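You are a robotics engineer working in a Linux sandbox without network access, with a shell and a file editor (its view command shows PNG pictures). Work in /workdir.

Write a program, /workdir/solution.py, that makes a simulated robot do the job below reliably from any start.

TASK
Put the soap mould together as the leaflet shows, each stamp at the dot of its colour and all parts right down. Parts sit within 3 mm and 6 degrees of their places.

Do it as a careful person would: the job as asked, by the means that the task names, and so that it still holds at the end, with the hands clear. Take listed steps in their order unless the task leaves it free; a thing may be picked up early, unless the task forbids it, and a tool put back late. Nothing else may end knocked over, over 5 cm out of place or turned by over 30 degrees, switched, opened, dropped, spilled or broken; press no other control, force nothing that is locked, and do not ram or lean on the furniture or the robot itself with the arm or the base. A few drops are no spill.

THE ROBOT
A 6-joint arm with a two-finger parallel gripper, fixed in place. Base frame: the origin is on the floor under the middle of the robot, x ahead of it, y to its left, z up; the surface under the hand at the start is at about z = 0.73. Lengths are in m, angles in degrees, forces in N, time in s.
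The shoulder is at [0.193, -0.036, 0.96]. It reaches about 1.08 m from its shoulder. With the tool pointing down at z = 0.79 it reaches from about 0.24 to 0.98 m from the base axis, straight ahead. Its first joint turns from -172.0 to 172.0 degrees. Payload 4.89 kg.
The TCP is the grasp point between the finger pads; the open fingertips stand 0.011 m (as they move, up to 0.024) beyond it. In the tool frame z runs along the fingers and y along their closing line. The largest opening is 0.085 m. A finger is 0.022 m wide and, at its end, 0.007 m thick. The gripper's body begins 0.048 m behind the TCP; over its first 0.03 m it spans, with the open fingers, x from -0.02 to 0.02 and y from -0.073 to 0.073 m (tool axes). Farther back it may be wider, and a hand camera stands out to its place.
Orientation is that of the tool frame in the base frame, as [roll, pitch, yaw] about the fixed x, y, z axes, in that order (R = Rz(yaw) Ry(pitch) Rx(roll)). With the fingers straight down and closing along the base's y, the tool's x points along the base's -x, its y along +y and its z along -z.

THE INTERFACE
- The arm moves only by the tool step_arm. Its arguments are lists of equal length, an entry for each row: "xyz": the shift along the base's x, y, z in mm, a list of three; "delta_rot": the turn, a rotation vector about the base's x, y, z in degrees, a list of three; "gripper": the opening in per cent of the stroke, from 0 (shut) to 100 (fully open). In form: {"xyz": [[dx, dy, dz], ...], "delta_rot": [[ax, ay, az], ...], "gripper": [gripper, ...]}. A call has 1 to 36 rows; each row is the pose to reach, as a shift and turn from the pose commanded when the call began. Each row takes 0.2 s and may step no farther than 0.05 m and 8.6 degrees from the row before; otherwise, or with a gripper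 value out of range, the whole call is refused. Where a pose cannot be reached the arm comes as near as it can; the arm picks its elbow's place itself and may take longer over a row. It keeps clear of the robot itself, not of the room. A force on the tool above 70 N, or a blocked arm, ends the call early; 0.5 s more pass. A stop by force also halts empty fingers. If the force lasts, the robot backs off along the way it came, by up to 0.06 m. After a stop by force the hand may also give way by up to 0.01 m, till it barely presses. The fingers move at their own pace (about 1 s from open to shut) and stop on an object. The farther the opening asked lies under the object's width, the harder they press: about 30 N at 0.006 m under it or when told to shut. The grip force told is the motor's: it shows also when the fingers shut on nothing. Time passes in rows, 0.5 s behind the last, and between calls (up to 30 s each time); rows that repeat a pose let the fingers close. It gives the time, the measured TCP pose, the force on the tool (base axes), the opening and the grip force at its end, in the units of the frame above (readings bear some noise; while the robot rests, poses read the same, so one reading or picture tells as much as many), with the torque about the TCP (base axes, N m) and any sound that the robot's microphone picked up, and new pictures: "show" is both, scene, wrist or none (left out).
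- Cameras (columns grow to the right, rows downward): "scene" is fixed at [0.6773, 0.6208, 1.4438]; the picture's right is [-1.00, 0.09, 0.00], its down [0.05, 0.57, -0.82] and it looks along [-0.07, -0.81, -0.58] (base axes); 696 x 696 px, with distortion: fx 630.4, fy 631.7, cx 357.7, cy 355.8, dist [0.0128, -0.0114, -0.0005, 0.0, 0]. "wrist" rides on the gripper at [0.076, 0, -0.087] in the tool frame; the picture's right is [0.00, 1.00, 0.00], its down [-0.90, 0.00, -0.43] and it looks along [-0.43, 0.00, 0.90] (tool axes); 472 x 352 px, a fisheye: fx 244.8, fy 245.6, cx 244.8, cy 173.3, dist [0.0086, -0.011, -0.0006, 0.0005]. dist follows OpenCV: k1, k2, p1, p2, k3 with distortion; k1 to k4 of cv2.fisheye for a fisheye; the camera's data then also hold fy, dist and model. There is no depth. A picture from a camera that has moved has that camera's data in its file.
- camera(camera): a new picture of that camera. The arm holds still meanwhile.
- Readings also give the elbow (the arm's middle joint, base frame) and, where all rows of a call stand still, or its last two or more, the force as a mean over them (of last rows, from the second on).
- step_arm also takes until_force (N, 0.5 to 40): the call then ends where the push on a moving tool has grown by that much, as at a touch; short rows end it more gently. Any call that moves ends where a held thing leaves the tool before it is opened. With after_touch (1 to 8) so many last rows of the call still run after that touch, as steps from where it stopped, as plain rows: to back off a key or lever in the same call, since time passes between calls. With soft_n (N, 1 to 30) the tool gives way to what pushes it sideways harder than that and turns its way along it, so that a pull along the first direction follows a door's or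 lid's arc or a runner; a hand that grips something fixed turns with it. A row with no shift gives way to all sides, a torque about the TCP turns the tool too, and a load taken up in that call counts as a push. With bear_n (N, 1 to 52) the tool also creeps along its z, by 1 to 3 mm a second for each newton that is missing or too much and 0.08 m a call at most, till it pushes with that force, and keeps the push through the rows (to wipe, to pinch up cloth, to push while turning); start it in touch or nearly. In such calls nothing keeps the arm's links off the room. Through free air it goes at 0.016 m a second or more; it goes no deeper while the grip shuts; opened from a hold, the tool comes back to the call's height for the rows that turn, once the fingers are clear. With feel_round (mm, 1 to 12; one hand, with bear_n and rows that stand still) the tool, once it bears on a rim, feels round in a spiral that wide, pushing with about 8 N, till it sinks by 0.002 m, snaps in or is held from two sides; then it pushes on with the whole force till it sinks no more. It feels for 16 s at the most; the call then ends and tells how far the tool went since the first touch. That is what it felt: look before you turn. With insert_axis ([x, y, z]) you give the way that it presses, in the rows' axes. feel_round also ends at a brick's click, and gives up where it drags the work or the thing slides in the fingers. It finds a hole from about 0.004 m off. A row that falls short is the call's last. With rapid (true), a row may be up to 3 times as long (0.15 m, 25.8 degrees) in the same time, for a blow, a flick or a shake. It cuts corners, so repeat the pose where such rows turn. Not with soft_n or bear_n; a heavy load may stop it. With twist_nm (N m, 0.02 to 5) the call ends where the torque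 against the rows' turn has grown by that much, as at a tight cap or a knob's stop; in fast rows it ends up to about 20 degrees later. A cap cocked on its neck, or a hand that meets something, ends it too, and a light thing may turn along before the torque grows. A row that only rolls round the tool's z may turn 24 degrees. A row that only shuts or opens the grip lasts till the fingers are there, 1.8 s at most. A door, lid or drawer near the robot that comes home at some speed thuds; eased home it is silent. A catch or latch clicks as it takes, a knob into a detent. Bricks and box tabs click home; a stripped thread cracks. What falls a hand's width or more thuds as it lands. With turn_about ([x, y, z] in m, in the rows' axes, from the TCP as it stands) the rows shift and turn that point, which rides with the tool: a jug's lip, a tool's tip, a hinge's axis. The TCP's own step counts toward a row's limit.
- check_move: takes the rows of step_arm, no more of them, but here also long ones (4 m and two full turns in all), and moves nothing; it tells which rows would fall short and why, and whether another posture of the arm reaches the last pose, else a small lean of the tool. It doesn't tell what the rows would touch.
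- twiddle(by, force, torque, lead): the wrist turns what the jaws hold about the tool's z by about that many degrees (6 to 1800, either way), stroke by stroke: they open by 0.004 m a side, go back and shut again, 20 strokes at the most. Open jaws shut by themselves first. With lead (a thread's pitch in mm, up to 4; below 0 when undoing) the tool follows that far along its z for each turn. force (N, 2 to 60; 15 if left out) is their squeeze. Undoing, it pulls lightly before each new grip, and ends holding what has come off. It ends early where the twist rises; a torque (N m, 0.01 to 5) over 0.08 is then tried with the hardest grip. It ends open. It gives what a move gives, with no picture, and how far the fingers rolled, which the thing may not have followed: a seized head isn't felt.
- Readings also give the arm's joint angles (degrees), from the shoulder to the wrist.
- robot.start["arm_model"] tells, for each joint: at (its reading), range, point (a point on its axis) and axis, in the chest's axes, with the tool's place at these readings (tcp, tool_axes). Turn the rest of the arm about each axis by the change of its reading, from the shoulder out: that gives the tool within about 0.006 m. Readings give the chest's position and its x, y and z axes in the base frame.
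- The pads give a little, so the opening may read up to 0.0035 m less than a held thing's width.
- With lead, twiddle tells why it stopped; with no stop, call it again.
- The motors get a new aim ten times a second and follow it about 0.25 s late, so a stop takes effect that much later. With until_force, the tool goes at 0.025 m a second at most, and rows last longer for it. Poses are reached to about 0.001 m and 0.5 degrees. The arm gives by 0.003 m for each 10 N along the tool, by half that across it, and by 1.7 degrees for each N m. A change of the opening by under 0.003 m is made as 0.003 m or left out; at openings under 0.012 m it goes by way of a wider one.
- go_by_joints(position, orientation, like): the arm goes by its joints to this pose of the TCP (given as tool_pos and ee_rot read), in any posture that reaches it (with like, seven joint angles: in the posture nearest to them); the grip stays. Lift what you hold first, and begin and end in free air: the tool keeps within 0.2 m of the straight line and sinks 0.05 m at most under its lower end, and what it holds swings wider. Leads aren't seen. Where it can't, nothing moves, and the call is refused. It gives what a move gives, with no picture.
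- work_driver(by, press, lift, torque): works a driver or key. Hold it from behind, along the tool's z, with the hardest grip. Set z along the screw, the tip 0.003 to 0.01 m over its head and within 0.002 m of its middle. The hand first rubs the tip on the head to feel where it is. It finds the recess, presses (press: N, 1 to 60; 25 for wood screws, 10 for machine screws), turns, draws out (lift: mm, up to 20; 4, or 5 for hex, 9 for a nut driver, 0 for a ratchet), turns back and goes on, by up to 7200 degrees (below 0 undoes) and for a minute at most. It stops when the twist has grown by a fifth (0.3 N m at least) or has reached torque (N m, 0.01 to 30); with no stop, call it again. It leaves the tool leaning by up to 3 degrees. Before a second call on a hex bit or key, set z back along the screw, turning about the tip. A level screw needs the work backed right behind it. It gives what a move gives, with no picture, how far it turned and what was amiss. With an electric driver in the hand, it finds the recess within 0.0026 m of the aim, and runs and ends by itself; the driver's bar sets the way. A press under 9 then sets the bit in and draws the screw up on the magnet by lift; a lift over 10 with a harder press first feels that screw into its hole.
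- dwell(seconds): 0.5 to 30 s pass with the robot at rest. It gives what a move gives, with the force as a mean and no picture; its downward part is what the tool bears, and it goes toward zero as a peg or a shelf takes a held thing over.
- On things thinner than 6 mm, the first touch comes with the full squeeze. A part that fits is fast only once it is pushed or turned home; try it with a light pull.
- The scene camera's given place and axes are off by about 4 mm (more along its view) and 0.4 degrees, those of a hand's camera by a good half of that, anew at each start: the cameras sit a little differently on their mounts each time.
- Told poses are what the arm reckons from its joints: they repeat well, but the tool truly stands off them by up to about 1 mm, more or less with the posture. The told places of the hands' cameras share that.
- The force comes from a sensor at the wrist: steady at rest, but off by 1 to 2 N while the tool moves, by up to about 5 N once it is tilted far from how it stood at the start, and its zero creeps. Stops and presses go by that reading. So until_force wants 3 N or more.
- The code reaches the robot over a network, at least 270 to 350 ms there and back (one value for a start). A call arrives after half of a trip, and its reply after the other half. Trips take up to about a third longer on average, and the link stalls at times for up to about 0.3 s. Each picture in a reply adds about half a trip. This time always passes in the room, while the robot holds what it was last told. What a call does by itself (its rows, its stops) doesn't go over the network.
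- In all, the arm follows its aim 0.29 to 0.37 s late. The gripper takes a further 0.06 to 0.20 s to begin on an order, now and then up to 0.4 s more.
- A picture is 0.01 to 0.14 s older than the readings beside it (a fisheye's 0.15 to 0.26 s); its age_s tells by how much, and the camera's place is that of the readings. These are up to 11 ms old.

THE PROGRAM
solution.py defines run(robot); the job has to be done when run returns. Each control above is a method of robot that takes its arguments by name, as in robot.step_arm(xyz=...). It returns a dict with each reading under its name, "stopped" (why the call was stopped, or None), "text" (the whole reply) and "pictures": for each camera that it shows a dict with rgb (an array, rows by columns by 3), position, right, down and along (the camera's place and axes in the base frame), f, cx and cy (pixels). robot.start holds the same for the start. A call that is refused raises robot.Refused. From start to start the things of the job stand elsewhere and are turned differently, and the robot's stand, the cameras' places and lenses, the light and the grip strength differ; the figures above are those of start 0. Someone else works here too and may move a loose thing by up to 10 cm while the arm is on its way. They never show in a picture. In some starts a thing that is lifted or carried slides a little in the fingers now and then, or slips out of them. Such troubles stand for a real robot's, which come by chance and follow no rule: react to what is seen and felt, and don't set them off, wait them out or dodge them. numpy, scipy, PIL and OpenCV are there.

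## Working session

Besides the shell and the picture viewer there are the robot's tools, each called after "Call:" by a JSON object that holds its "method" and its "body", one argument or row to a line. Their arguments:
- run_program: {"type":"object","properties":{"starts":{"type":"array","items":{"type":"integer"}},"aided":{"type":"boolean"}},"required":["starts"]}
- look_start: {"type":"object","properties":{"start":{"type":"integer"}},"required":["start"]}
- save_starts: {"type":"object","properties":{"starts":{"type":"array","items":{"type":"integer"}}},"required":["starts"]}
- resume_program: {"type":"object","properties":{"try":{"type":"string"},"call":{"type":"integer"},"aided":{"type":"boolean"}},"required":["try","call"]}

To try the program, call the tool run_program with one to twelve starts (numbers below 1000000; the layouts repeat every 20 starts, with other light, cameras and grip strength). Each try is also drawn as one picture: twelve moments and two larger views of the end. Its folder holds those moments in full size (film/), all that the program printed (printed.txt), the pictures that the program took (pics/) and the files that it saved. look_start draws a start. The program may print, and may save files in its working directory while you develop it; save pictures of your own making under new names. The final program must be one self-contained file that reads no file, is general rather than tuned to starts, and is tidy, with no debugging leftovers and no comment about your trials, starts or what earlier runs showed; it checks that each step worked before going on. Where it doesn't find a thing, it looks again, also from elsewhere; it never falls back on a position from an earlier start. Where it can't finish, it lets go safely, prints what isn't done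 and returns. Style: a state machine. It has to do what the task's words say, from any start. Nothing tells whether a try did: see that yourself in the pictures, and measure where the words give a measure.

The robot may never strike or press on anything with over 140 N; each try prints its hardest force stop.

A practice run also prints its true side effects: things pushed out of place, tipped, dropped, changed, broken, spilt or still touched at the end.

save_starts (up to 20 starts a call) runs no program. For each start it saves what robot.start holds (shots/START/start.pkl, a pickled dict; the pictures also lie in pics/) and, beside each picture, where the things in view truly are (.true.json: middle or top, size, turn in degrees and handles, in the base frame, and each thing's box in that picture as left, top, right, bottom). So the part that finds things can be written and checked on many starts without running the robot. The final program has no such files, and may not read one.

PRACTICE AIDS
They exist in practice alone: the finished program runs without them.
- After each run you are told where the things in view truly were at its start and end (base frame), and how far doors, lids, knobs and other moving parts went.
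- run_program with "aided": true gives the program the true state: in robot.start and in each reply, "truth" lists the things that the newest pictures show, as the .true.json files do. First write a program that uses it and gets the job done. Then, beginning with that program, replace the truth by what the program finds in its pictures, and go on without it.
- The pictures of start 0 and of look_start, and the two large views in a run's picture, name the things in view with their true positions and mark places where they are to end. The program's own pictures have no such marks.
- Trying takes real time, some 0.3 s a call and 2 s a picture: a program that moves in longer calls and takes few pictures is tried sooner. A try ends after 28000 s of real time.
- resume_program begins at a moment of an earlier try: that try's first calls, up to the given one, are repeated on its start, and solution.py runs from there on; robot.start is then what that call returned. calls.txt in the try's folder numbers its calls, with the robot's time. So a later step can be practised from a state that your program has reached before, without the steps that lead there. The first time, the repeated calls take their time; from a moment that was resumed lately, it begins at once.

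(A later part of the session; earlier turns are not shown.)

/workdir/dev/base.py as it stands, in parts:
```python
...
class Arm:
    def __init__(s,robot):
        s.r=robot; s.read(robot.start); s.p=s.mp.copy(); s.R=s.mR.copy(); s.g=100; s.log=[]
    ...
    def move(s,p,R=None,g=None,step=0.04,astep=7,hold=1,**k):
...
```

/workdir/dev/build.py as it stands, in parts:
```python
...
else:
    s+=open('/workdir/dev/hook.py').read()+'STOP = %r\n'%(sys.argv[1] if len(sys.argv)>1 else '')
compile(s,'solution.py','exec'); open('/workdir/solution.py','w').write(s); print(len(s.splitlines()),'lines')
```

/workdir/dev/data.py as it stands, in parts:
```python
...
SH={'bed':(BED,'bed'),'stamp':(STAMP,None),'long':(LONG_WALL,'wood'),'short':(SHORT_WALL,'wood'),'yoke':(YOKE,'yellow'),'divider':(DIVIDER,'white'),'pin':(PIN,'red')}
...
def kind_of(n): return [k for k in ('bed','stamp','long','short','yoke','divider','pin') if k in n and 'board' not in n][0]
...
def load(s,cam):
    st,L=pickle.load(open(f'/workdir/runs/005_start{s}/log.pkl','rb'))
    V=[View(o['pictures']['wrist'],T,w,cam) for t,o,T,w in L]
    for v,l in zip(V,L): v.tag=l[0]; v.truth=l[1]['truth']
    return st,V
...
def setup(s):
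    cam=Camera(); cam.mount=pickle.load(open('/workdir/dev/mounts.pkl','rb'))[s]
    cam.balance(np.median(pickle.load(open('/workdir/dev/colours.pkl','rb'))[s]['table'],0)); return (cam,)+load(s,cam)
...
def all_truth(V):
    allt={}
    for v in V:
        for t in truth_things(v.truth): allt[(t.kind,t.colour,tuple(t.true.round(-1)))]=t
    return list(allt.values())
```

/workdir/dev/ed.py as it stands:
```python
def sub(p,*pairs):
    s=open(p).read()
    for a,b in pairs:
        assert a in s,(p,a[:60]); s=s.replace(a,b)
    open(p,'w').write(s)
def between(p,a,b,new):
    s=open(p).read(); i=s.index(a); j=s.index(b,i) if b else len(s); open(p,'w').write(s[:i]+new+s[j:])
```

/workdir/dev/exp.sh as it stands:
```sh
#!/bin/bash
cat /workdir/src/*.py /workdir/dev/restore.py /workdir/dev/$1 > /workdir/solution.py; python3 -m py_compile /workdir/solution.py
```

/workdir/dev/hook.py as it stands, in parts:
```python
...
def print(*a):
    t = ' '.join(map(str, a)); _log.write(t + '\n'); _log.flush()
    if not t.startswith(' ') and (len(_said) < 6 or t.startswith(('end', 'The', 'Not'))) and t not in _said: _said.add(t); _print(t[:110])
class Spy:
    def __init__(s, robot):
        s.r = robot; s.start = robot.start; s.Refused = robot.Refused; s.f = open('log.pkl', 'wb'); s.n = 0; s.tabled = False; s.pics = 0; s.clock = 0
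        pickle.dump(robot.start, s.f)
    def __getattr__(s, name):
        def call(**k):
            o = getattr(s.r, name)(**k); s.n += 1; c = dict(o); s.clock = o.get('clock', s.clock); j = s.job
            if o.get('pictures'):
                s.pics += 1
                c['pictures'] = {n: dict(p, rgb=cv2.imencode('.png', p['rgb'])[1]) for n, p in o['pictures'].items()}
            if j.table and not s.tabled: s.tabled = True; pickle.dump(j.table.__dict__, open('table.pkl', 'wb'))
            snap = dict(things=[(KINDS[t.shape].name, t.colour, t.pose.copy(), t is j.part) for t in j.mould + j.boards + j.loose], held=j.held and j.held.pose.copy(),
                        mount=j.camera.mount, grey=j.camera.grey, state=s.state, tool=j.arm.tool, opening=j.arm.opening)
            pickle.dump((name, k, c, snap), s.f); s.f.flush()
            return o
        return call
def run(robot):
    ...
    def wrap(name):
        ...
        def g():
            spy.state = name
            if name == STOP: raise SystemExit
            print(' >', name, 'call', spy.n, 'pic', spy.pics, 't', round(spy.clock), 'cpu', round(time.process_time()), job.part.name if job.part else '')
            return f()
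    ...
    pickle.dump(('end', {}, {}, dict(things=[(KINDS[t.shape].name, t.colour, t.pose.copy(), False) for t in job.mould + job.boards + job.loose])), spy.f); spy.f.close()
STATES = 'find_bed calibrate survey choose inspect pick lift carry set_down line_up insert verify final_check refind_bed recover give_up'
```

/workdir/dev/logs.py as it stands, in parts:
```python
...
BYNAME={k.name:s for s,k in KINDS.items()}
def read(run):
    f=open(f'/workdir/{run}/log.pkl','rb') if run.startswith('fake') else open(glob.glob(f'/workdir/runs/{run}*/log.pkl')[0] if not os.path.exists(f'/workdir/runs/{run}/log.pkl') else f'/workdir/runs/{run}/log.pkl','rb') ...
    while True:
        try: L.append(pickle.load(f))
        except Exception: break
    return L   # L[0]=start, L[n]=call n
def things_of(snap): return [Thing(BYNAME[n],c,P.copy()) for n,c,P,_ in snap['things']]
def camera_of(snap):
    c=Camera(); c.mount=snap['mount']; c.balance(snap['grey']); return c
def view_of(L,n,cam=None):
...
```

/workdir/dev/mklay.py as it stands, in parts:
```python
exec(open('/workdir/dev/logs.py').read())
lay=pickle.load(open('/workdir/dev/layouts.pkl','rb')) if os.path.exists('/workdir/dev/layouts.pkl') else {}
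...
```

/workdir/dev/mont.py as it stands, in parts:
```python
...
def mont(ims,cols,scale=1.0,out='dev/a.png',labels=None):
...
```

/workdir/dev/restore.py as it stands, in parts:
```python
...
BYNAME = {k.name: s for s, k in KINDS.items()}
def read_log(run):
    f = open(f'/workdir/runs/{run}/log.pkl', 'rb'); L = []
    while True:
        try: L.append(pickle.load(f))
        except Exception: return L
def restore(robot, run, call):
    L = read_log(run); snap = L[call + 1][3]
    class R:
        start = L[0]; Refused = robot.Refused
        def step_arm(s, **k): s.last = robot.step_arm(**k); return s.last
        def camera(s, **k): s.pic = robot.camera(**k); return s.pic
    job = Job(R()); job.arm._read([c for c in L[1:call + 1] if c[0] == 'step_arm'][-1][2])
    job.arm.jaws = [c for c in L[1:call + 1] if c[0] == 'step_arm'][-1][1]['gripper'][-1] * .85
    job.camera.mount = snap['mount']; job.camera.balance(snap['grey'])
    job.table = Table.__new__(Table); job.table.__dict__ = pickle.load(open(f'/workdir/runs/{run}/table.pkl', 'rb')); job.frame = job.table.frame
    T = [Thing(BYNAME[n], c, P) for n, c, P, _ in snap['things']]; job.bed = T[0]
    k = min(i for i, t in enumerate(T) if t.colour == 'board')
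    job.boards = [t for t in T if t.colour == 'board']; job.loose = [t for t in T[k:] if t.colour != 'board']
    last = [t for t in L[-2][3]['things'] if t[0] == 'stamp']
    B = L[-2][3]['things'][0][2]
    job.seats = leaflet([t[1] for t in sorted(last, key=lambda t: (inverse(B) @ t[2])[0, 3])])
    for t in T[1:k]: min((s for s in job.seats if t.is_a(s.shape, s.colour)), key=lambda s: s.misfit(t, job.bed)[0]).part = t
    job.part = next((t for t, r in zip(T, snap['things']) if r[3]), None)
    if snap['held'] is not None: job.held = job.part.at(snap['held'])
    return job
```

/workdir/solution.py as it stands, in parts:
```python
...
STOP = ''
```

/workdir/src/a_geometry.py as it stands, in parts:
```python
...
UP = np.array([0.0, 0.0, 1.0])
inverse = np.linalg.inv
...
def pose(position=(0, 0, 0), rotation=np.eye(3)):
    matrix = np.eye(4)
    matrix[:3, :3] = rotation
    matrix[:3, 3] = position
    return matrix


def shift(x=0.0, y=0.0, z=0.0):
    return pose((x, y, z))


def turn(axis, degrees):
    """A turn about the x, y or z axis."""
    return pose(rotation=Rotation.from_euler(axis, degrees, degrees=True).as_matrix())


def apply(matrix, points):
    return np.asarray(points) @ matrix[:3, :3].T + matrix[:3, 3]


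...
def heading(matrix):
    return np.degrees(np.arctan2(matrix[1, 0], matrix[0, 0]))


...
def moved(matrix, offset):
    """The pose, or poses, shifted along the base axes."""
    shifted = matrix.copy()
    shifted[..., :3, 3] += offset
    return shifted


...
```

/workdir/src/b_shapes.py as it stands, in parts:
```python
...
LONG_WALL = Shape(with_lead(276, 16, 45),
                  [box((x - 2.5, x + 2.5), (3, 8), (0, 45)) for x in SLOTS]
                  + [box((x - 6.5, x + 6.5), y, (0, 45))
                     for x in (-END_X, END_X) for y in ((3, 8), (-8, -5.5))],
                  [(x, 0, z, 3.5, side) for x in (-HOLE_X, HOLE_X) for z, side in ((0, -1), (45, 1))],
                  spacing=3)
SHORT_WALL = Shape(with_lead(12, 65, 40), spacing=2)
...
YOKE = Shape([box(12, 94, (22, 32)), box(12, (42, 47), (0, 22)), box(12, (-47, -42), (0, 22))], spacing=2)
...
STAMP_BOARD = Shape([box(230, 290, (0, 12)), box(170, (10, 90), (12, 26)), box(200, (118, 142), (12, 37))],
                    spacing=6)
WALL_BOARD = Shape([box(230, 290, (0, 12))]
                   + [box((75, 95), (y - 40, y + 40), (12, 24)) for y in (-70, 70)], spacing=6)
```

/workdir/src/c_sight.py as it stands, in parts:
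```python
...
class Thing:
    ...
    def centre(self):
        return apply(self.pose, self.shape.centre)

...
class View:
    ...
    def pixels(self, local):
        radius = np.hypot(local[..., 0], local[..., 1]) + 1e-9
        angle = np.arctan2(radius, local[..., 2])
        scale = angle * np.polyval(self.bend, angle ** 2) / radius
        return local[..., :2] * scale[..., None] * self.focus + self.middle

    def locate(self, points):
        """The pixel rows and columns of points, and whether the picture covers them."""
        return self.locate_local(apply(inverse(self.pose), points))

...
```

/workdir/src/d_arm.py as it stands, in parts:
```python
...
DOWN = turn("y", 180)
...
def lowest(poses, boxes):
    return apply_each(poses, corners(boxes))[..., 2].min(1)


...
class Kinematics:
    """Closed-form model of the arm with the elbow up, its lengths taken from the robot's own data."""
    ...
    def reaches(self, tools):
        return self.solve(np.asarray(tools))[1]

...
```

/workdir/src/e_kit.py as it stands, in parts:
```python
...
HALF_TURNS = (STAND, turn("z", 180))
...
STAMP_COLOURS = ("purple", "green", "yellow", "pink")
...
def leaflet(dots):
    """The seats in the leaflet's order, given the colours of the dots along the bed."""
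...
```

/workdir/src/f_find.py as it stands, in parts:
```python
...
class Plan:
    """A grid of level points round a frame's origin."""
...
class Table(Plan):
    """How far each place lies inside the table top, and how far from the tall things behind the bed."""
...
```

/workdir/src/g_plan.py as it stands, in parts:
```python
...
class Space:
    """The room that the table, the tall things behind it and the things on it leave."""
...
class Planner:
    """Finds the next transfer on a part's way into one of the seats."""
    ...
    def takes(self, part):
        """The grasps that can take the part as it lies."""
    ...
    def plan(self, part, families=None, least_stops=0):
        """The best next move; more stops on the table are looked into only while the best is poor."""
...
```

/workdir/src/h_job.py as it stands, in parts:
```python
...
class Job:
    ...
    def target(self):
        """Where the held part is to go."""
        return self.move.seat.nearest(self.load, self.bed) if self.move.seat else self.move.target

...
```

View /workdir/runs/014_start25/film.png

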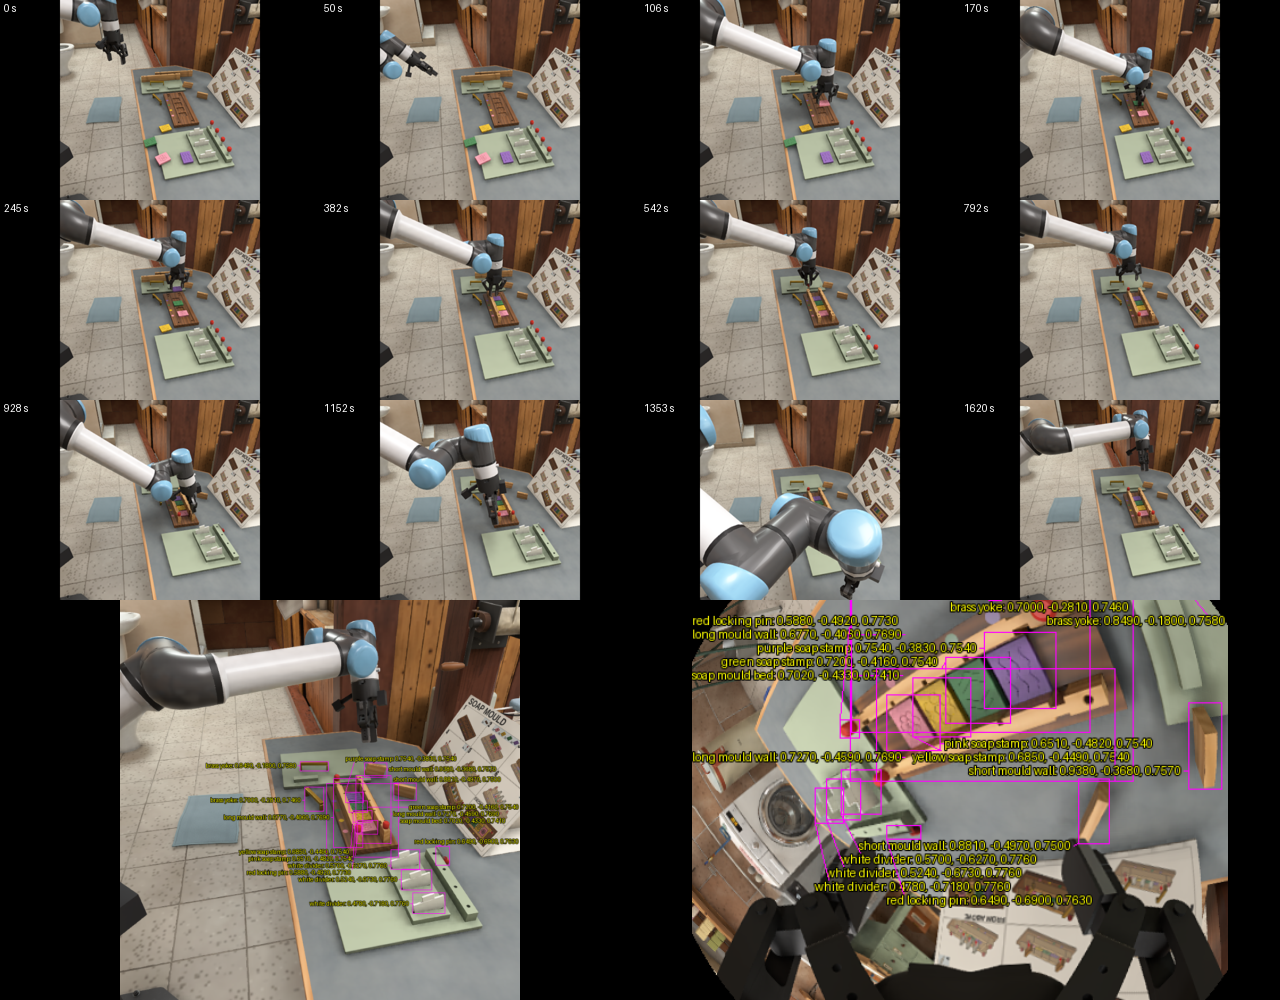

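```bash
cd /workdir
python3 - <<'E'
exec(open('dev/ed.py').read())
sub('dev/hook.py',
("s.f = open('log.pkl', 'wb'); s.n = 0","s.f = open('log0.pkl', 'wb'); s.chunk = 0; s.n = 0"),
("            pickle.dump((name, k, c, snap), s.f); s.f.flush()\n","""            if s.f.tell() > 30e6: s.f.close(); s.chunk += 1; s.f = open(f'log{s.chunk}.pkl', 'wb')
            pickle.dump((name, k, c, snap), s.f); s.f.flush()
"""),
("            if name == STOP: raise SystemExit\n","            if name == STOP or spy.clock > CAP: raise SystemExit\n"),
("STATES = ","CAP = 2700\nSTATES = "),
("state=s.state, tool=j.arm.tool, opening=j.arm.opening)","state=s.state, tool=j.arm.tool, opening=j.arm.opening, move=j.move and (j.move.grasp, j.move.width, j.move.target, j.move.seat and j.seats.index(j.move.seat)))"))
between('dev/logs.py',"def read(run):","def things_of",'''def read(run):
    d=f'/workdir/{run}' if run.startswith('fake') else f'/workdir/runs/{run}'; L=[]
    for fn in sorted(glob.glob(d+'/log*.pkl'),key=lambda s:(len(s),s)):
        f=open(fn,'rb')
        while True:
            try: L.append(pickle.load(f))
            except Exception: break
    return L   # L[0]=start, L[n]=call n
''')
between('dev/restore.py',"def read_log(run):","def restore",'''def read_log(run):
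    import glob; L = []
    for fn in sorted(glob.glob(f'/workdir/runs/{run}/log*.pkl'), key=lambda s: (len(s), s)):
        f = open(fn, 'rb')
        while True:
            try: L.append(pickle.load(f))
            except Exception: break
    return L
''')
E
rm -f fake/*/log.pkl; cat dev/data.py dev/t_plan.py dev/lib.py; ls -la runs/*/log.pkl; cat shots/6/pics/*scene*.true.json | head -c 2500
```

```text
exec(open('/workdir/dev/lib.py').read())
SH={'bed':(BED,'bed'),'stamp':(STAMP,None),'long':(LONG_WALL,'wood'),'short':(SHORT_WALL,'wood'),'yoke':(YOKE,'yellow'),'divider':(DIVIDER,'white'),'pin':(PIN,'red')}
HT={'bed':22,'stamp':14,'long':45,'short':40,'yoke':32,'divider':56,'pin':71}
def kind_of(n): return [k for k in ('bed','stamp','long','short','yoke','divider','pin') if k in n and 'board' not in n][0]
def truth_things(truth):
    out=[]
    for t in truth:
        if 'board' in t['name']: continue
        k=kind_of(t['name']); sh,c=SH[k]
        th=Thing(sh,c or t['name'].split()[0],shift(*(np.array(t['centre'])*1000))@turn('z',t['yaw'])@shift(0,0,-HT[k]/2)); th.tilt=t['tilt']; th.kind=k; th.true=np.array(t['centre'])*1000
        out.append(th)
    return out
def draw(things,v,sc=2,im=None,col=(0,255,255)):
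    if im is None: im=cv2.resize(v.rgb,None,fx=sc,fy=sc,interpolation=cv2.INTER_CUBIC)
    for t in things:
        e=t.shape.edges(apply(inverse(t.pose),v.pose[:3,3])); P=apply(t.pose,e[0]); P=P[v.shows(apply(t.pose,e[0]+.3*e[2]),[o for o in things if o is not t])]
        for p in v.pixels(apply(inverse(v.pose),P)):
            q=np.round((p+.5)*sc-.5).astype(int); im[q[1],q[0]]=col
    return im
def load(s,cam):
    st,L=pickle.load(open(f'/workdir/runs/005_start{s}/log.pkl','rb'))
    V=[View(o['pictures']['wrist'],T,w,cam) for t,o,T,w in L]
    for v,l in zip(V,L): v.tag=l[0]; v.truth=l[1]['truth']
    return st,V
S5=(3,6,9,12,13,15,17,18)

def setup(s):
    cam=Camera(); cam.mount=pickle.load(open('/workdir/dev/mounts.pkl','rb'))[s]
    cam.balance(np.median(pickle.load(open('/workdir/dev/colours.pkl','rb'))[s]['table'],0)); return (cam,)+load(s,cam)
COL=dict(bed=(140,60,30),wood=(255,150,0),board=(120,200,120),table=(60,60,255),yellow=(255,255,0),green=(0,110,0),purple=(150,0,220),pink=(255,120,200),white=(255,255,255),red=(255,0,0))
def labels(v):
    rgb=cv2.GaussianBlur(v.rgb,(0,0),.8)
    return sum(v.camera.chance(c,rgb)[...,None]*np.array(k) for c,k in COL.items()).clip(0,255).astype('u1')
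def dims(items,reach=3,minn=15):
    """items: [(thing, views, others)] sharing a shape; prints corrected ticks."""
    sh=items[0][0].shape; ticks=[(a,t) for a in range(3) for t in np.unique(np.r_[sh.boxes[:,:,a].ravel()])]; A=[];r=[];W=[]
    for n,(th,vs,oth) in enumerate(items):
        for v in vs:
            P,pull,off,w=v.match(th,reach,oth); L=apply(inverse(th.pose),P); pl=pull@th.pose[:3,:3]
            J=np.zeros((len(P),6*len(items))); J[:,6*n:6*n+6]=leverage(th.pose,P,pull)*getattr(th,'free',np.array([1,1,0,0,0,1]))
            A.append(np.c_[np.array([pl[:,a]*(abs(L[:,a]-t)<1e-4) for a,t in ticks]).T.reshape(len(P),len(ticks)),J]); r.append(off); W.append(w)
    A=np.vstack(A); r=np.concatenate(r); W=np.concatenate(W); x=np.zeros(A.shape[1])
    for it in range(12):
        w=W/(1+((r-A@x)/(1.5 if it<4 else .5))**2); x=np.linalg.solve((A.T*w)@A+np.diag([1]*len(ticks)+[.01]*6*len(items)),(A.T*w)@r)
    print('  '.join('%s%g>%.1f(%d)'%('xyz'[a],t,t+d,n) for (a,t),d,n in zip(ticks,x,w@(abs(A)>.05)) if n>minn),'rms %.2f'%np.sqrt(w@(r-A@x)**2/w.sum()))
def all_truth(V):
    allt={}
    for v in V:
        for t in truth_things(v.truth): allt[(t.kind,t.colour,tuple(t.true.round(-1)))]=t
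    return list(allt.values())
exec(open('/workdir/dev/data.py').read())
for sh in KINDS:
    if KINDS[sh].grips:
        t=time.time(); g=grasps_of(sh); print(KINDS[sh].name,[(f.width,len(f.costs),round(f.costs.min(),2)) for f in g],round(time.time()-t,2))
import sys,glob,pickle,time,os
sys.path.insert(0,'/workdir/dev')
for _f in sorted(glob.glob('/workdir/src/*.py')): exec(compile(open(_f).read(),_f,'exec'))
from mont import mont
np.set_printoptions(suppress=True,precision=2,linewidth=170)
-rw-r--r-- 1 agent agent 19503828 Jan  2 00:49 runs/003_start2/log.pkl
-rw-r--r-- 1 agent agent 14752839 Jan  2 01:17 runs/004_start0/log.pkl
-rw-r--r-- 1 agent agent 18506447 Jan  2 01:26 runs/005_start12/log.pkl
-rw-r--r-- 1 agent agent 18506438 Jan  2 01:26 runs/005_start13/log.pkl
-rw-r--r-- 1 agent agent 18506438 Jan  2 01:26 runs/005_start15/log.pkl
-rw-r--r-- 1 agent agent 18506447 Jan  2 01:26 runs/005_start17/log.pkl
-rw-r--r-- 1 agent agent 18506434 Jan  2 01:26 runs/005_start18/log.pkl
-rw-r--r-- 1 agent agent 18506446 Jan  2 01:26 runs/005_start3/log.pkl
-rw-r--r-- 1 agent agent 19007959 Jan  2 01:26 runs/005_start6/log.pkl
-rw-r--r-- 1 agent agent 18506433 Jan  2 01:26 runs/005_start9/log.pkl
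-rw-r--r-- 1 agent agent 20933701 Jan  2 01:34 runs/006_start0/log.pkl
-rw-r--r-- 1 agent agent  1954615 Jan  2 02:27 runs/007_start0/log.pkl
-rw-r--r-- 1 agent agent  9737645 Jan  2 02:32 runs/008_start0/log.pkl
-rw-r--r-- 1 agent agent  6259269 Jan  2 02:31 runs/008_start1/log.pkl
-rw-r--r-- 1 agent agent 39230173 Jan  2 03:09 runs/011_start2/log.pkl
{"time_s": 0.0, "things": [{"name": "soap mould bed", "centre": [0.721, -0.321, 0.741], "size": [0.3, 0.13, 0.022], "yaw": -140.0, "tilt": 0, "foot_top_z": [0.73, 0.752], "box": [265, 298, 405, 413]}, {"name": "purple soap stamp", "centre": [0.436, -0.623, 0.746], "size": [0.042, 0.054, 0.014], "yaw": 80.0, "tilt": 27, "foot_top_z": [0.726, 0.767], "box": [403, 242, 426, 253]}, {"name": "green soap stamp", "centre": [0.458, -0.408, 0.749], "size": [0.042, 0.054, 0.014], "yaw": -45.0, "tilt": 0, "foot_top_z": [0.742, 0.756], "box": [430, 286, 457, 306]}, {"name": "yellow soap stamp", "centre": [0.508, -0.458, 0.749], "size": [0.042, 0.054, 0.014], "yaw": -45.0, "tilt": 0, "foot_top_z": [0.742, 0.756], "box": [399, 277, 426, 298]}, {"name": "pink soap stamp", "centre": [0.311, -0.483, 0.744], "size": [0.042, 0.054, 0.014], "yaw": 33.0, "tilt": 21, "foot_top_z": [0.727, 0.762], "box": [474, 256, 502, 280]}, {"name": "long mould wall", "centre": [1.05, 0.01, 0.745], "size": [0.276, 0.016, 0.045], "yaw": 116.0, "tilt": 97, "foot_top_z": [0.73, 0.759], "box": [126, 471, 266, 619]}, {"name": "short mould wall", "centre": [1.006, -0.263, 0.736], "size": [0.012, 0.065, 0.04], "yaw": 16.0, "tilt": 90, "foot_top_z": [0.73, 0.742], "box": [176, 393, 216, 420]}, {"name": "brass yoke", "centre": [0.922, -0.205, 0.752], "size": [0.012, 0.094, 0.032], "yaw": -45.0, "tilt": 8, "foot_top_z": [0.73, 0.774], "box": [230, 389, 267, 434]}, {"name":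 "long mould wall", "centre": [0.957, -0.069, 0.764], "size": [0.276, 0.016, 0.045], "yaw": -51.0, "tilt": 0, "foot_top_z": [0.742, 0.787], "box": [171, 423, 322, 522]}, {"name": "short mould wall", "centre": [0.907, -0.142, 0.762], "size": [0.012, 0.065, 0.04], "yaw": 22.0, "tilt": 0, "foot_top_z": [0.742, 0.782], "box": [250, 410, 281, 451]}, {"name": "brass yoke", "centre": [0.895, -0.366, 0.746], "size": [0.012, 0.094, 0.032], "yaw": 126.0, "tilt": 0, "foot_top_z": [0.73, 0.762], "box": [225, 333, 265, 373]}, {"name": "white divider", "centre": [0.58, -0.502, 0.77], "size": [0.004, 0.065, 0.056], "yaw": -135.0, "tilt": 0, "foot_top_z": [0.742, 0.798], "box": [361, 263, 389, 286]}, {"name": "white divider", "centre": [0.534, -0.548, 0.77], "size": [0.004, 0.065, 0.056], "yaw": -135.0, "tilt": 0, "foot_top_z": [0.742, 0.798], "box": [373, 249, 401, 271]}, {"name": "white divider", "centre": [0.488, -0.594, 0.77], "size": [0.004, 0.065, 0.056], "yaw": -135.0, "tilt": 0, "foot_top_z": [0.742, 0.798], "box": [384, 236, 411, 258]}, {"na
```

```bash
cd /workdir; cat > dev/t_lay.py <<'E'
import json,glob,numpy as np
for s in range(20):
    T=json.load(open(glob.glob(f'shots/{s}/pics/*scene*.true.json')[0]))['things']
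    b=T[0]; print(s,'bed',b['centre'][:2],b['yaw'],end=' | ')
    for t in T[1:]:
        r=np.hypot(t['centre'][0]-.193,t['centre'][1]+.036)
        if t['tilt']>40 or r>.8: print(t['name'][:7],t['centre'],'y',int(t['yaw']),'t',t['tilt'],'r%.2f'%r,end='; ')
    print()
E
python3 dev/t_lay.py; python3 - <<'E'
exec(open('/workdir/dev/logs.py').read())
ims=[]
for s in (25,26):
    t=pickle.load(open(f'runs/014_start{s}/table.pkl','rb'))
    ims.append(np.dstack([np.uint8(np.minimum(t['inside'],80)*3),np.uint8(np.minimum(t['room'],80)*1.5),0*np.uint8(t['room'])]).transpose(1,0,2)[::-1].repeat(2,0).repeat(2,1).copy()); print(t['frame'][:3,3],heading(t['frame']))
mont(ims,2)
E
```

```text
0 bed [0.536, -0.333] -133.0 | 
1 bed [0.7, -0.36] -135.0 | long mo [1.046, -0.07, 0.752] y 117 t 0 r0.85; short m [0.967, -0.3, 0.75] y 106 t 0 r0.82; 
2 bed [0.639, -0.224] -134.0 | 
3 bed [0.736, -0.325] -135.0 | long mo [1.026, 0.026, 0.762] y -20 t 7 r0.84; short m [0.976, -0.297, 0.736] y 28 t 90 r0.83; brass y [0.905, -0.401, 0.746] y 35 t 0 r0.80; 
4 bed [0.677, -0.406] -135.0 | long mo [0.993, -0.014, 0.752] y -76 t 0 r0.80; 
5 bed [0.703, -0.433] -137.0 | long mo [1.013, -0.217, 0.764] y -51 t 0 r0.84; short m [0.938, -0.368, 0.757] y -138 t 15 r0.82; short m [0.881, -0.497, 0.75] y -172 t 0 r0.83; 
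6 bed [0.721, -0.321] -140.0 | long mo [1.05, 0.01, 0.745] y 116 t 97 r0.86; short m [1.006, -0.263, 0.736] y 16 t 90 r0.84; 
7 bed [0.629, -0.273] -133.0 | 
8 bed [0.699, -0.372] -140.0 | 
9 bed [0.703, -0.357] -133.0 | long mo [1.025, -0.057, 0.752] y -46 t 0 r0.83; brass y [0.936, -0.311, 0.736] y 61 t 90 r0.79; 
10 bed [0.665, -0.325] -135.0 | 
11 bed [0.622, -0.229] -134.0 | long mo [0.874, 0.174, 0.745] y 129 t 98 r0.71; 
12 bed [0.68, -0.486] -137.0 | long mo [1.015, -0.138, 0.745] y 117 t 95 r0.83; short m [0.828, -0.385, 0.742] y -135 t 104 r0.72; 
13 bed [0.715, -0.304] -137.0 | long mo [1.032, 0.051, 0.738] y 122 t 90 r0.84; 
14 bed [0.584, -0.313] -136.0 | 
15 bed [0.691, -0.362] -140.0 | short m [0.732, -0.183, 0.736] y 176 t 90 r0.56; brass y [0.964, -0.291, 0.746] y 121 t 0 r0.81; 
16 bed [0.667, -0.39] -132.0 | 
17 bed [0.57, -0.379] -143.0 | short m [0.712, -0.269, 0.736] y -128 t 90 r0.57; 
18 bed [0.764, -0.375] -135.0 | long mo [1.073, 0.015, 0.76] y -87 t 4 r0.88; short m [1.056, -0.266, 0.75] y -59 t 0 r0.89; 
19 bed [0.736, -0.325] -135.0 | long mo [1.039, 0.035, 0.752] y 150 t 0 r0.85; brass y [1.014, -0.239, 0.736] y -34 t 90 r0.85; 
[ 702.86 -435.58  730.  ] -135.00000000000003
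[ 715.59 -321.03  730.  ] -141.00000000000003
```

View /workdir/dev/a.png

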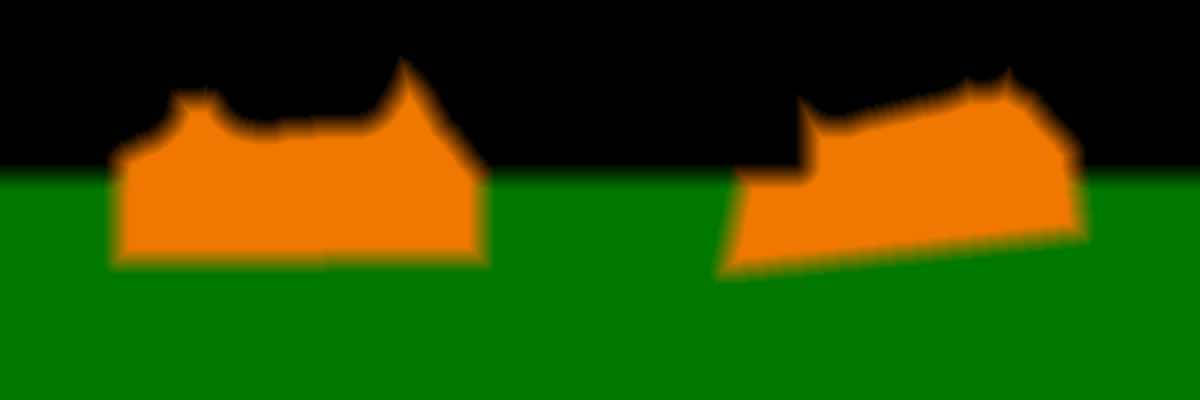

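```bash
cd /workdir; python3 - <<'E'
import json,glob
T=json.load(open(glob.glob('shots/6/pics/*scene*.true.json')[0]))['things']
for t in T[13:]: print({k:v for k,v in t.items() if k!='box'})
E
cat > dev/t_plan.py <<'E'
exec(open('/workdir/dev/data.py').read())
import json
def world(s):
    st=pickle.load(open(f'/workdir/shots/{s}/start.pkl','rb')); model=Kinematics(st)
    T=json.load(open(glob.glob(f'/workdir/shots/{s}/pics/*scene*.true.json')[0]))['things']; things=[]
    for t in T:
        n=t['name']; c=np.array(t['centre'])*1000
        if 'board' in n or 'tray' in n:
            sh=STAMP_BOARD if c[1]+c[0]<350 else WALL_BOARD
            things.append(Thing(sh,'board',shift(c[0],c[1],730)@turn('z',t['yaw']))); continue
        try: k=kind_of(n)
        except Exception: continue
        sh,col=SH[k]; R=np.eye(4)
        if t['tilt']>40: R=turn('x',t['tilt']*SIGN.get(s,1)) if k=='long' else turn('y',90)
        things.append(Thing(sh,col or n.split()[0],shift(*c)@turn('z',t['yaw'])@R@shift(*-sh.centre)))
        if k!='bed':
            g=lowest(things[-1].pose[None],sh.solids)[0]-730
            if g<0: things[-1].pose=moved(things[-1].pose,-UP*g)
    bed=things[0]; frame=max((bed.pose@h for h in HALF_TURNS),key=lambda p:p[:2,1]@p[:2,3])
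    tb=Table.__new__(Table); Plan.__init__(tb,frame,1800,1200,6); L=apply(inverse(shift(*frame[:3,3])@turn('z',-135+(180 if frame[0,0]>0 else 0))),tb.points)
    tall=L[...,1]>200; top=(abs(L[...,0])<580)&(L[...,1]>-225)
    tb.inside=ndimage.distance_transform_edt(top&~tall)*6; tb.room=ndimage.distance_transform_edt(~tall)*6
    return model,tb,bed,things
SIGN={}
def staged(s,shape):
    model,tb,bed,things=world(s); seats=leaflet(STAMP_COLOURS); step=min(x.step for x in seats if x.shape is shape)
    done=[x for x in seats if x.step<step]; gone={x.shape for x in done}
    things=[t for t in things if t.shape not in gone]+[Thing(x.shape,x.colour,bed.pose@x.place) for x in done]
    return model,tb,bed,things,[x for x in seats if x.step==step]
def lean(P): return round(np.degrees(np.arccos(np.clip(-P[2,2],-1,1))))
def test(s,shape,whim=0):
    model,tb,bed,things,seats=staged(s,shape)
    for p in [t for t in things if t.shape is shape]:
        t0=time.time(); pl=Planner(Space(model,tb,[t for t in things if t is not p]),bed,seats,whim,np.random.default_rng(0)); m=pl.plan(p)
        if m and m.cost<5: continue
        print(s,p.name,p.centre.round(),'up',p.pose[2,:3].round(1),*(['NONE takes',[len(g.costs) for g in pl.takes(p)]] if not m else [round(m.cost,1),'seat' if m.seat else 'TABLE',lean(p.pose@m.grasp),lean(m.target@m.grasp),'grasp at',m.grasp[:3,3].round(),'w',m.width,'to',m.target[2,:3].round()]),'%.1fs'%(time.time()-t0))
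if __name__=='__main__':
    for s in map(int,sys.argv[1:]):
        for sh in (LONG_WALL,SHORT_WALL,YOKE): test(s,sh)
E
python3 dev/t_plan.py $(seq 0 19)
```

```text
{'name': 'white divider', 'centre': [0.488, -0.594, 0.77], 'size': [0.004, 0.065, 0.056], 'yaw': -135.0, 'tilt': 0, 'foot_top_z': [0.742, 0.798]}
{'name': 'red locking pin', 'centre': [0.648, -0.547, 0.777], 'size': [0.017, 0.017, 0.071], 'yaw': -135.0, 'tilt': 0, 'foot_top_z': [0.742, 0.813]}
{'name': 'red locking pin', 'centre': [0.61, -0.585, 0.777], 'size': [0.017, 0.017, 0.071], 'yaw': -135.0, 'tilt': 0, 'foot_top_z': [0.742, 0.813]}
1 long wall [1046.  -70.  752.] up [0. 0. 1.] 5.2 seat 30 30 grasp at [40.  0. 53.] w 16.0 to [0. 0. 1.] 0.1s
1 short wall [ 967. -300.  750.] up [0. 0. 1.] 5.6 TABLE 30 30 grasp at [ 5.  0. 39.] w 65.0 to [0. 0. 1.] 3.6s
3 short wall [ 976. -297.  736.] up [-1.  0.  0.] 15.1 TABLE 30 60 grasp at [-22.   5.  20.] w 40.0 to [0. 1. 0.] 2.9s
3 yoke [ 905. -401.  746.] up [0. 0. 1.] 8.1 TABLE 15 15 grasp at [ 0. 35. 43.] w 12.0 to [0. 0. 1.] 1.6s
4 yoke [ 890. -393.  746.] up [0. 0. 1.] 13.0 TABLE 45 45 grasp at [ 0. 36. 40.] w 12.0 to [0. 0. 1.] 1.6s
5 short wall [ 881. -497.  750.] up [0. 0. 1.] 6.0 TABLE 30 30 grasp at [  0. -32.  45.] w 12.0 to [0. 0. 1.] 3.9s
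6 long wall [1050.   10.  745.] up [ 0.   1.  -0.1] NONE takes [] 0.0s
6 short wall [1006. -263.  736.] up [-1.  0.  0.] 16.4 TABLE 45 45 grasp at [-20.  29.  20.] w 40.0 to [0. 1. 0.] 13.1s
6 yoke [ 895. -366.  746.] up [0. 0. 1.] NONE takes [] 0.2s
7 yoke [ 878. -258.  752.] up [0. 0. 1.] 7.4 TABLE 15 15 grasp at [  0. -35.  43.] w 12.0 to [0. 0. 1.] 1.8s
9 yoke [ 936. -311.  736.] up [-1.  0.  0.] 20.1 TABLE 30 60 grasp at [-23.   3.  27.] w 10.0 to [0. 1. 0.] 5.4s
10 yoke [ 956. -210.  752.] up [0. 0. 1.] 6.3 TABLE 15 15 grasp at [ 0. -6. 43.] w 12.0 to [0. 0. 1.] 1.8s
11 long wall [874. 174. 745.] up [ 0.   1.  -0.1] 12.9 TABLE 31 60 grasp at [11. 19. 22.] w 45.0 to [1. 0. 0.] 2.0s
11 yoke [ 778. -260.  746.] up [0. 0. 1.] 6.2 TABLE 15 15 grasp at [ 0.  6. 43.] w 12.0 to [0. 0. 1.] 1.7s
12 long wall [1015. -138.  745.] up [ 0.   1.  -0.1] 12.6 TABLE 45 45 grasp at [16. 16. 22.] w 45.0 to [1. 0. 0.] 1.2s
12 short wall [ 828. -385.  742.] up [-1.  0.  0.] 16.6 TABLE 0 0 grasp at [-14.   0.  20.] w 65.0 to [-1.  0.  0.] 9.0s
13 long wall [1032.   51.  738.] up [0. 1. 0.] 14.0 TABLE 45 45 grasp at [16. 20. 22.] w 45.0 to [1. 0. 0.] 1.2s
14 short wall [ 668. -432.  750.] up [0. 0. 1.] 5.1 TABLE 15 15 grasp at [-5.  0. 41.] w 65.0 to [0. 0. 1.] 3.3s
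15 short wall [ 732. -183.  736.] up [-1.  0.  0.] 10.3 TABLE 30 60 grasp at [-17.   0.  33.] w 65.0 to [0. 0. 1.] 4.9s
15 yoke [ 964. -291.  746.] up [0. 0. 1.] 11.3 TABLE 45 45 grasp at [ 0. 46. 38.] w 12.0 to [0. 0. 1.] 1.5s
15 yoke [ 893. -394.  746.] up [0. 0. 1.] 10.5 TABLE 30 30 grasp at [ 0. 50. 44.] w 12.0 to [0. 0. 1.] 1.6s
16 yoke [ 868. -410.  746.] up [0. 0. 1.] 7.5 TABLE 15 15 grasp at [  0. -35.  43.] w 12.0 to [0. 0. 1.] 1.7s
17 short wall [ 712. -269.  736.] up [-1.  0.  0.] 15.3 TABLE 0 0 grasp at [-18.   0.  16.] w 65.0 to [-1.  0.  0.] 7.4s
17 yoke [ 761. -391.  746.] up [0. 0. 1.] 6.6 TABLE 15 15 grasp at [ 0. 16. 43.] w 12.0 to [0. 0. 1.] 1.8s
18 long wall [1073.   15.  760.] up [0. 0. 1.] NONE takes [] 0.0s
18 short wall [1056. -266.  750.] up [0. 0. 1.] 7.5 TABLE 45 45 grasp at [  0. -37.  45.] w 12.0 to [0. 0. 1.] 3.3s
19 yoke [1014. -239.  736.] up [-1.  0.  0.] NONE takes [] 0.0s
```

```bash
cd /workdir; python3 - <<'E'
__name__='x'
exec(open('/workdir/dev/t_plan.py').read())
for s in (0,1,6,18,19):
    m,tb,bed,things=world(s)
    out=[]
    for ln in (0,15,30,45,60):
        P=np.array([shift(m.base[0]+r,m.base[1],750)@turn('y',-ln)@DOWN for r in range(600,1200,2)]); out.append(600+2*np.flatnonzero(m.reaches(P)).max())
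    print(s,m.base,*np.round([m.upper,m.fore,m.offset,m.link,m.hand]),out)
    for t in things:
        r=np.linalg.norm((t.centre-m.base)[:2])
        if r>850: print('   ',t.name,t.centre.round(),'r',round(r),'bearing',round(np.degrees(np.arctan2(*(t.centre-m.base)[1::-1]))),'x-axis heading',round(heading(t.pose)),'y',round(np.degrees(np.arctan2(t.pose[1,1],t.pose[0,1]))))
print(np.degrees(m.limits))
E
```

```text
0 [ 59.9  -0.2 960.1] 425.0 392.0 134.0 100.0 242.0 [np.int64(918), np.int64(978), np.int64(1026), np.int64(1054), np.int64(1062)]
1 [ 60.    0.1 960. ] 425.0 392.0 134.0 100.0 242.0 [np.int64(920), np.int64(978), np.int64(1026), np.int64(1054), np.int64(1062)]
    long wall [1046.  -70.  752.] r 988 bearing -4 x-axis heading 117 y -153
    long wall [915. -90. 764.] r 860 bearing -6 x-axis heading -50 y 40
    short wall [ 967. -300.  750.] r 955 bearing -18 x-axis heading 106 y -164
6 [ 59.9  -0.2 960.2] 425.0 392.0 134.0 100.0 242.0 [np.int64(920), np.int64(980), np.int64(1026), np.int64(1054), np.int64(1062)]
    long wall [1050.   10.  745.] r 990 bearing 1 x-axis heading 116 y 26
    short wall [1006. -263.  736.] r 982 bearing -16 x-axis heading 16 y 106
    yoke [ 922. -205.  752.] r 886 bearing -13 x-axis heading -45 y 45
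    long wall [957. -69. 764.] r 900 bearing -4 x-axis heading -51 y 39
    short wall [ 907. -142.  762.] r 859 bearing -10 x-axis heading 22 y 112
    yoke [ 895. -366.  746.] r 912 bearing -24 x-axis heading 126 y -144
18 [ 60.    0.  959.9] 425.0 392.0 134.0 100.0 242.0 [np.int64(920), np.int64(980), np.int64(1026), np.int64(1056), np.int64(1062)]
    long wall [1073.   15.  760.] r 1013 bearing 1 x-axis heading -87 y 3
    yoke [ 898. -152.  758.] r 852 bearing -10 x-axis heading 52 y 142
    long wall [ 986. -103.  764.] r 932 bearing -6 x-axis heading -45 y 45
    short wall [1056. -266.  750.] r 1031 bearing -15 x-axis heading -59 y 31
    pin [ 683. -583.  777.] r 853 bearing -43 x-axis heading -135 y -45
    pin [ 645. -621.  777.] r 853 bearing -47 x-axis heading -135 y -45
19 [ 60.1   0.1 959.9] 425.0 392.0 134.0 100.0 242.0 [np.int64(920), np.int64(980), np.int64(1026), np.int64(1054), np.int64(1062)]
    long wall [1039.   35.  752.] r 980 bearing 2 x-axis heading 150 y -120
    long wall [961. -66. 764.] r 903 bearing -4 x-axis heading -47 y 43
    yoke [1014. -239.  736.] r 983 bearing -14 x-axis heading -34 y 56
[[-106.  166.]
 [ -91.  108.]
 [  14.  160.]
 [ -62.  269.]
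 [  25.  155.]
 [-171.  171.]]
```

```bash
cd /workdir; cat > dev/t_up.py <<'E'
exec(open('/workdir/dev/data.py').read())
ims=[]
for s in map(int,sys.argv[2:]):
    cam,st,V=setup(s)
    for t in all_truth(V):
        if t.tilt>60 and t.kind==sys.argv[1]:
            vs=sorted([v for v in V if v.locate(t.true[None])[2][0]],key=lambda v:np.linalg.norm(v.pose[:3,3]-t.true))[:3]
            for v in vs:
                p=v.pixels(apply(inverse(v.pose),t.true)); h=45; a=np.clip(p.astype(int)-h,0,(472-2*h,352-2*h))
                ims.append(cv2.resize(v.rgb[a[1]:a[1]+2*h,a[0]:a[0]+2*h],None,fx=4,fy=4,interpolation=cv2.INTER_CUBIC)); print(s,round(np.linalg.norm(v.pose[:3,3]-t.true)),end='; ')
mont(ims,3)
E
python3 dev/t_up.py long 6 12 13; cp dev/a.png dev/b.png; python3 dev/t_up.py short 3 15 17
```

```text
6 183; 6 199; 6 199; 12 196; 12 196; 12 230; 13 199; 13 200; 13 240; 3 202; 3 203; 3 205; 15 203; 15 205; 15 237; 17 205; 17 207; 17 209; 
```

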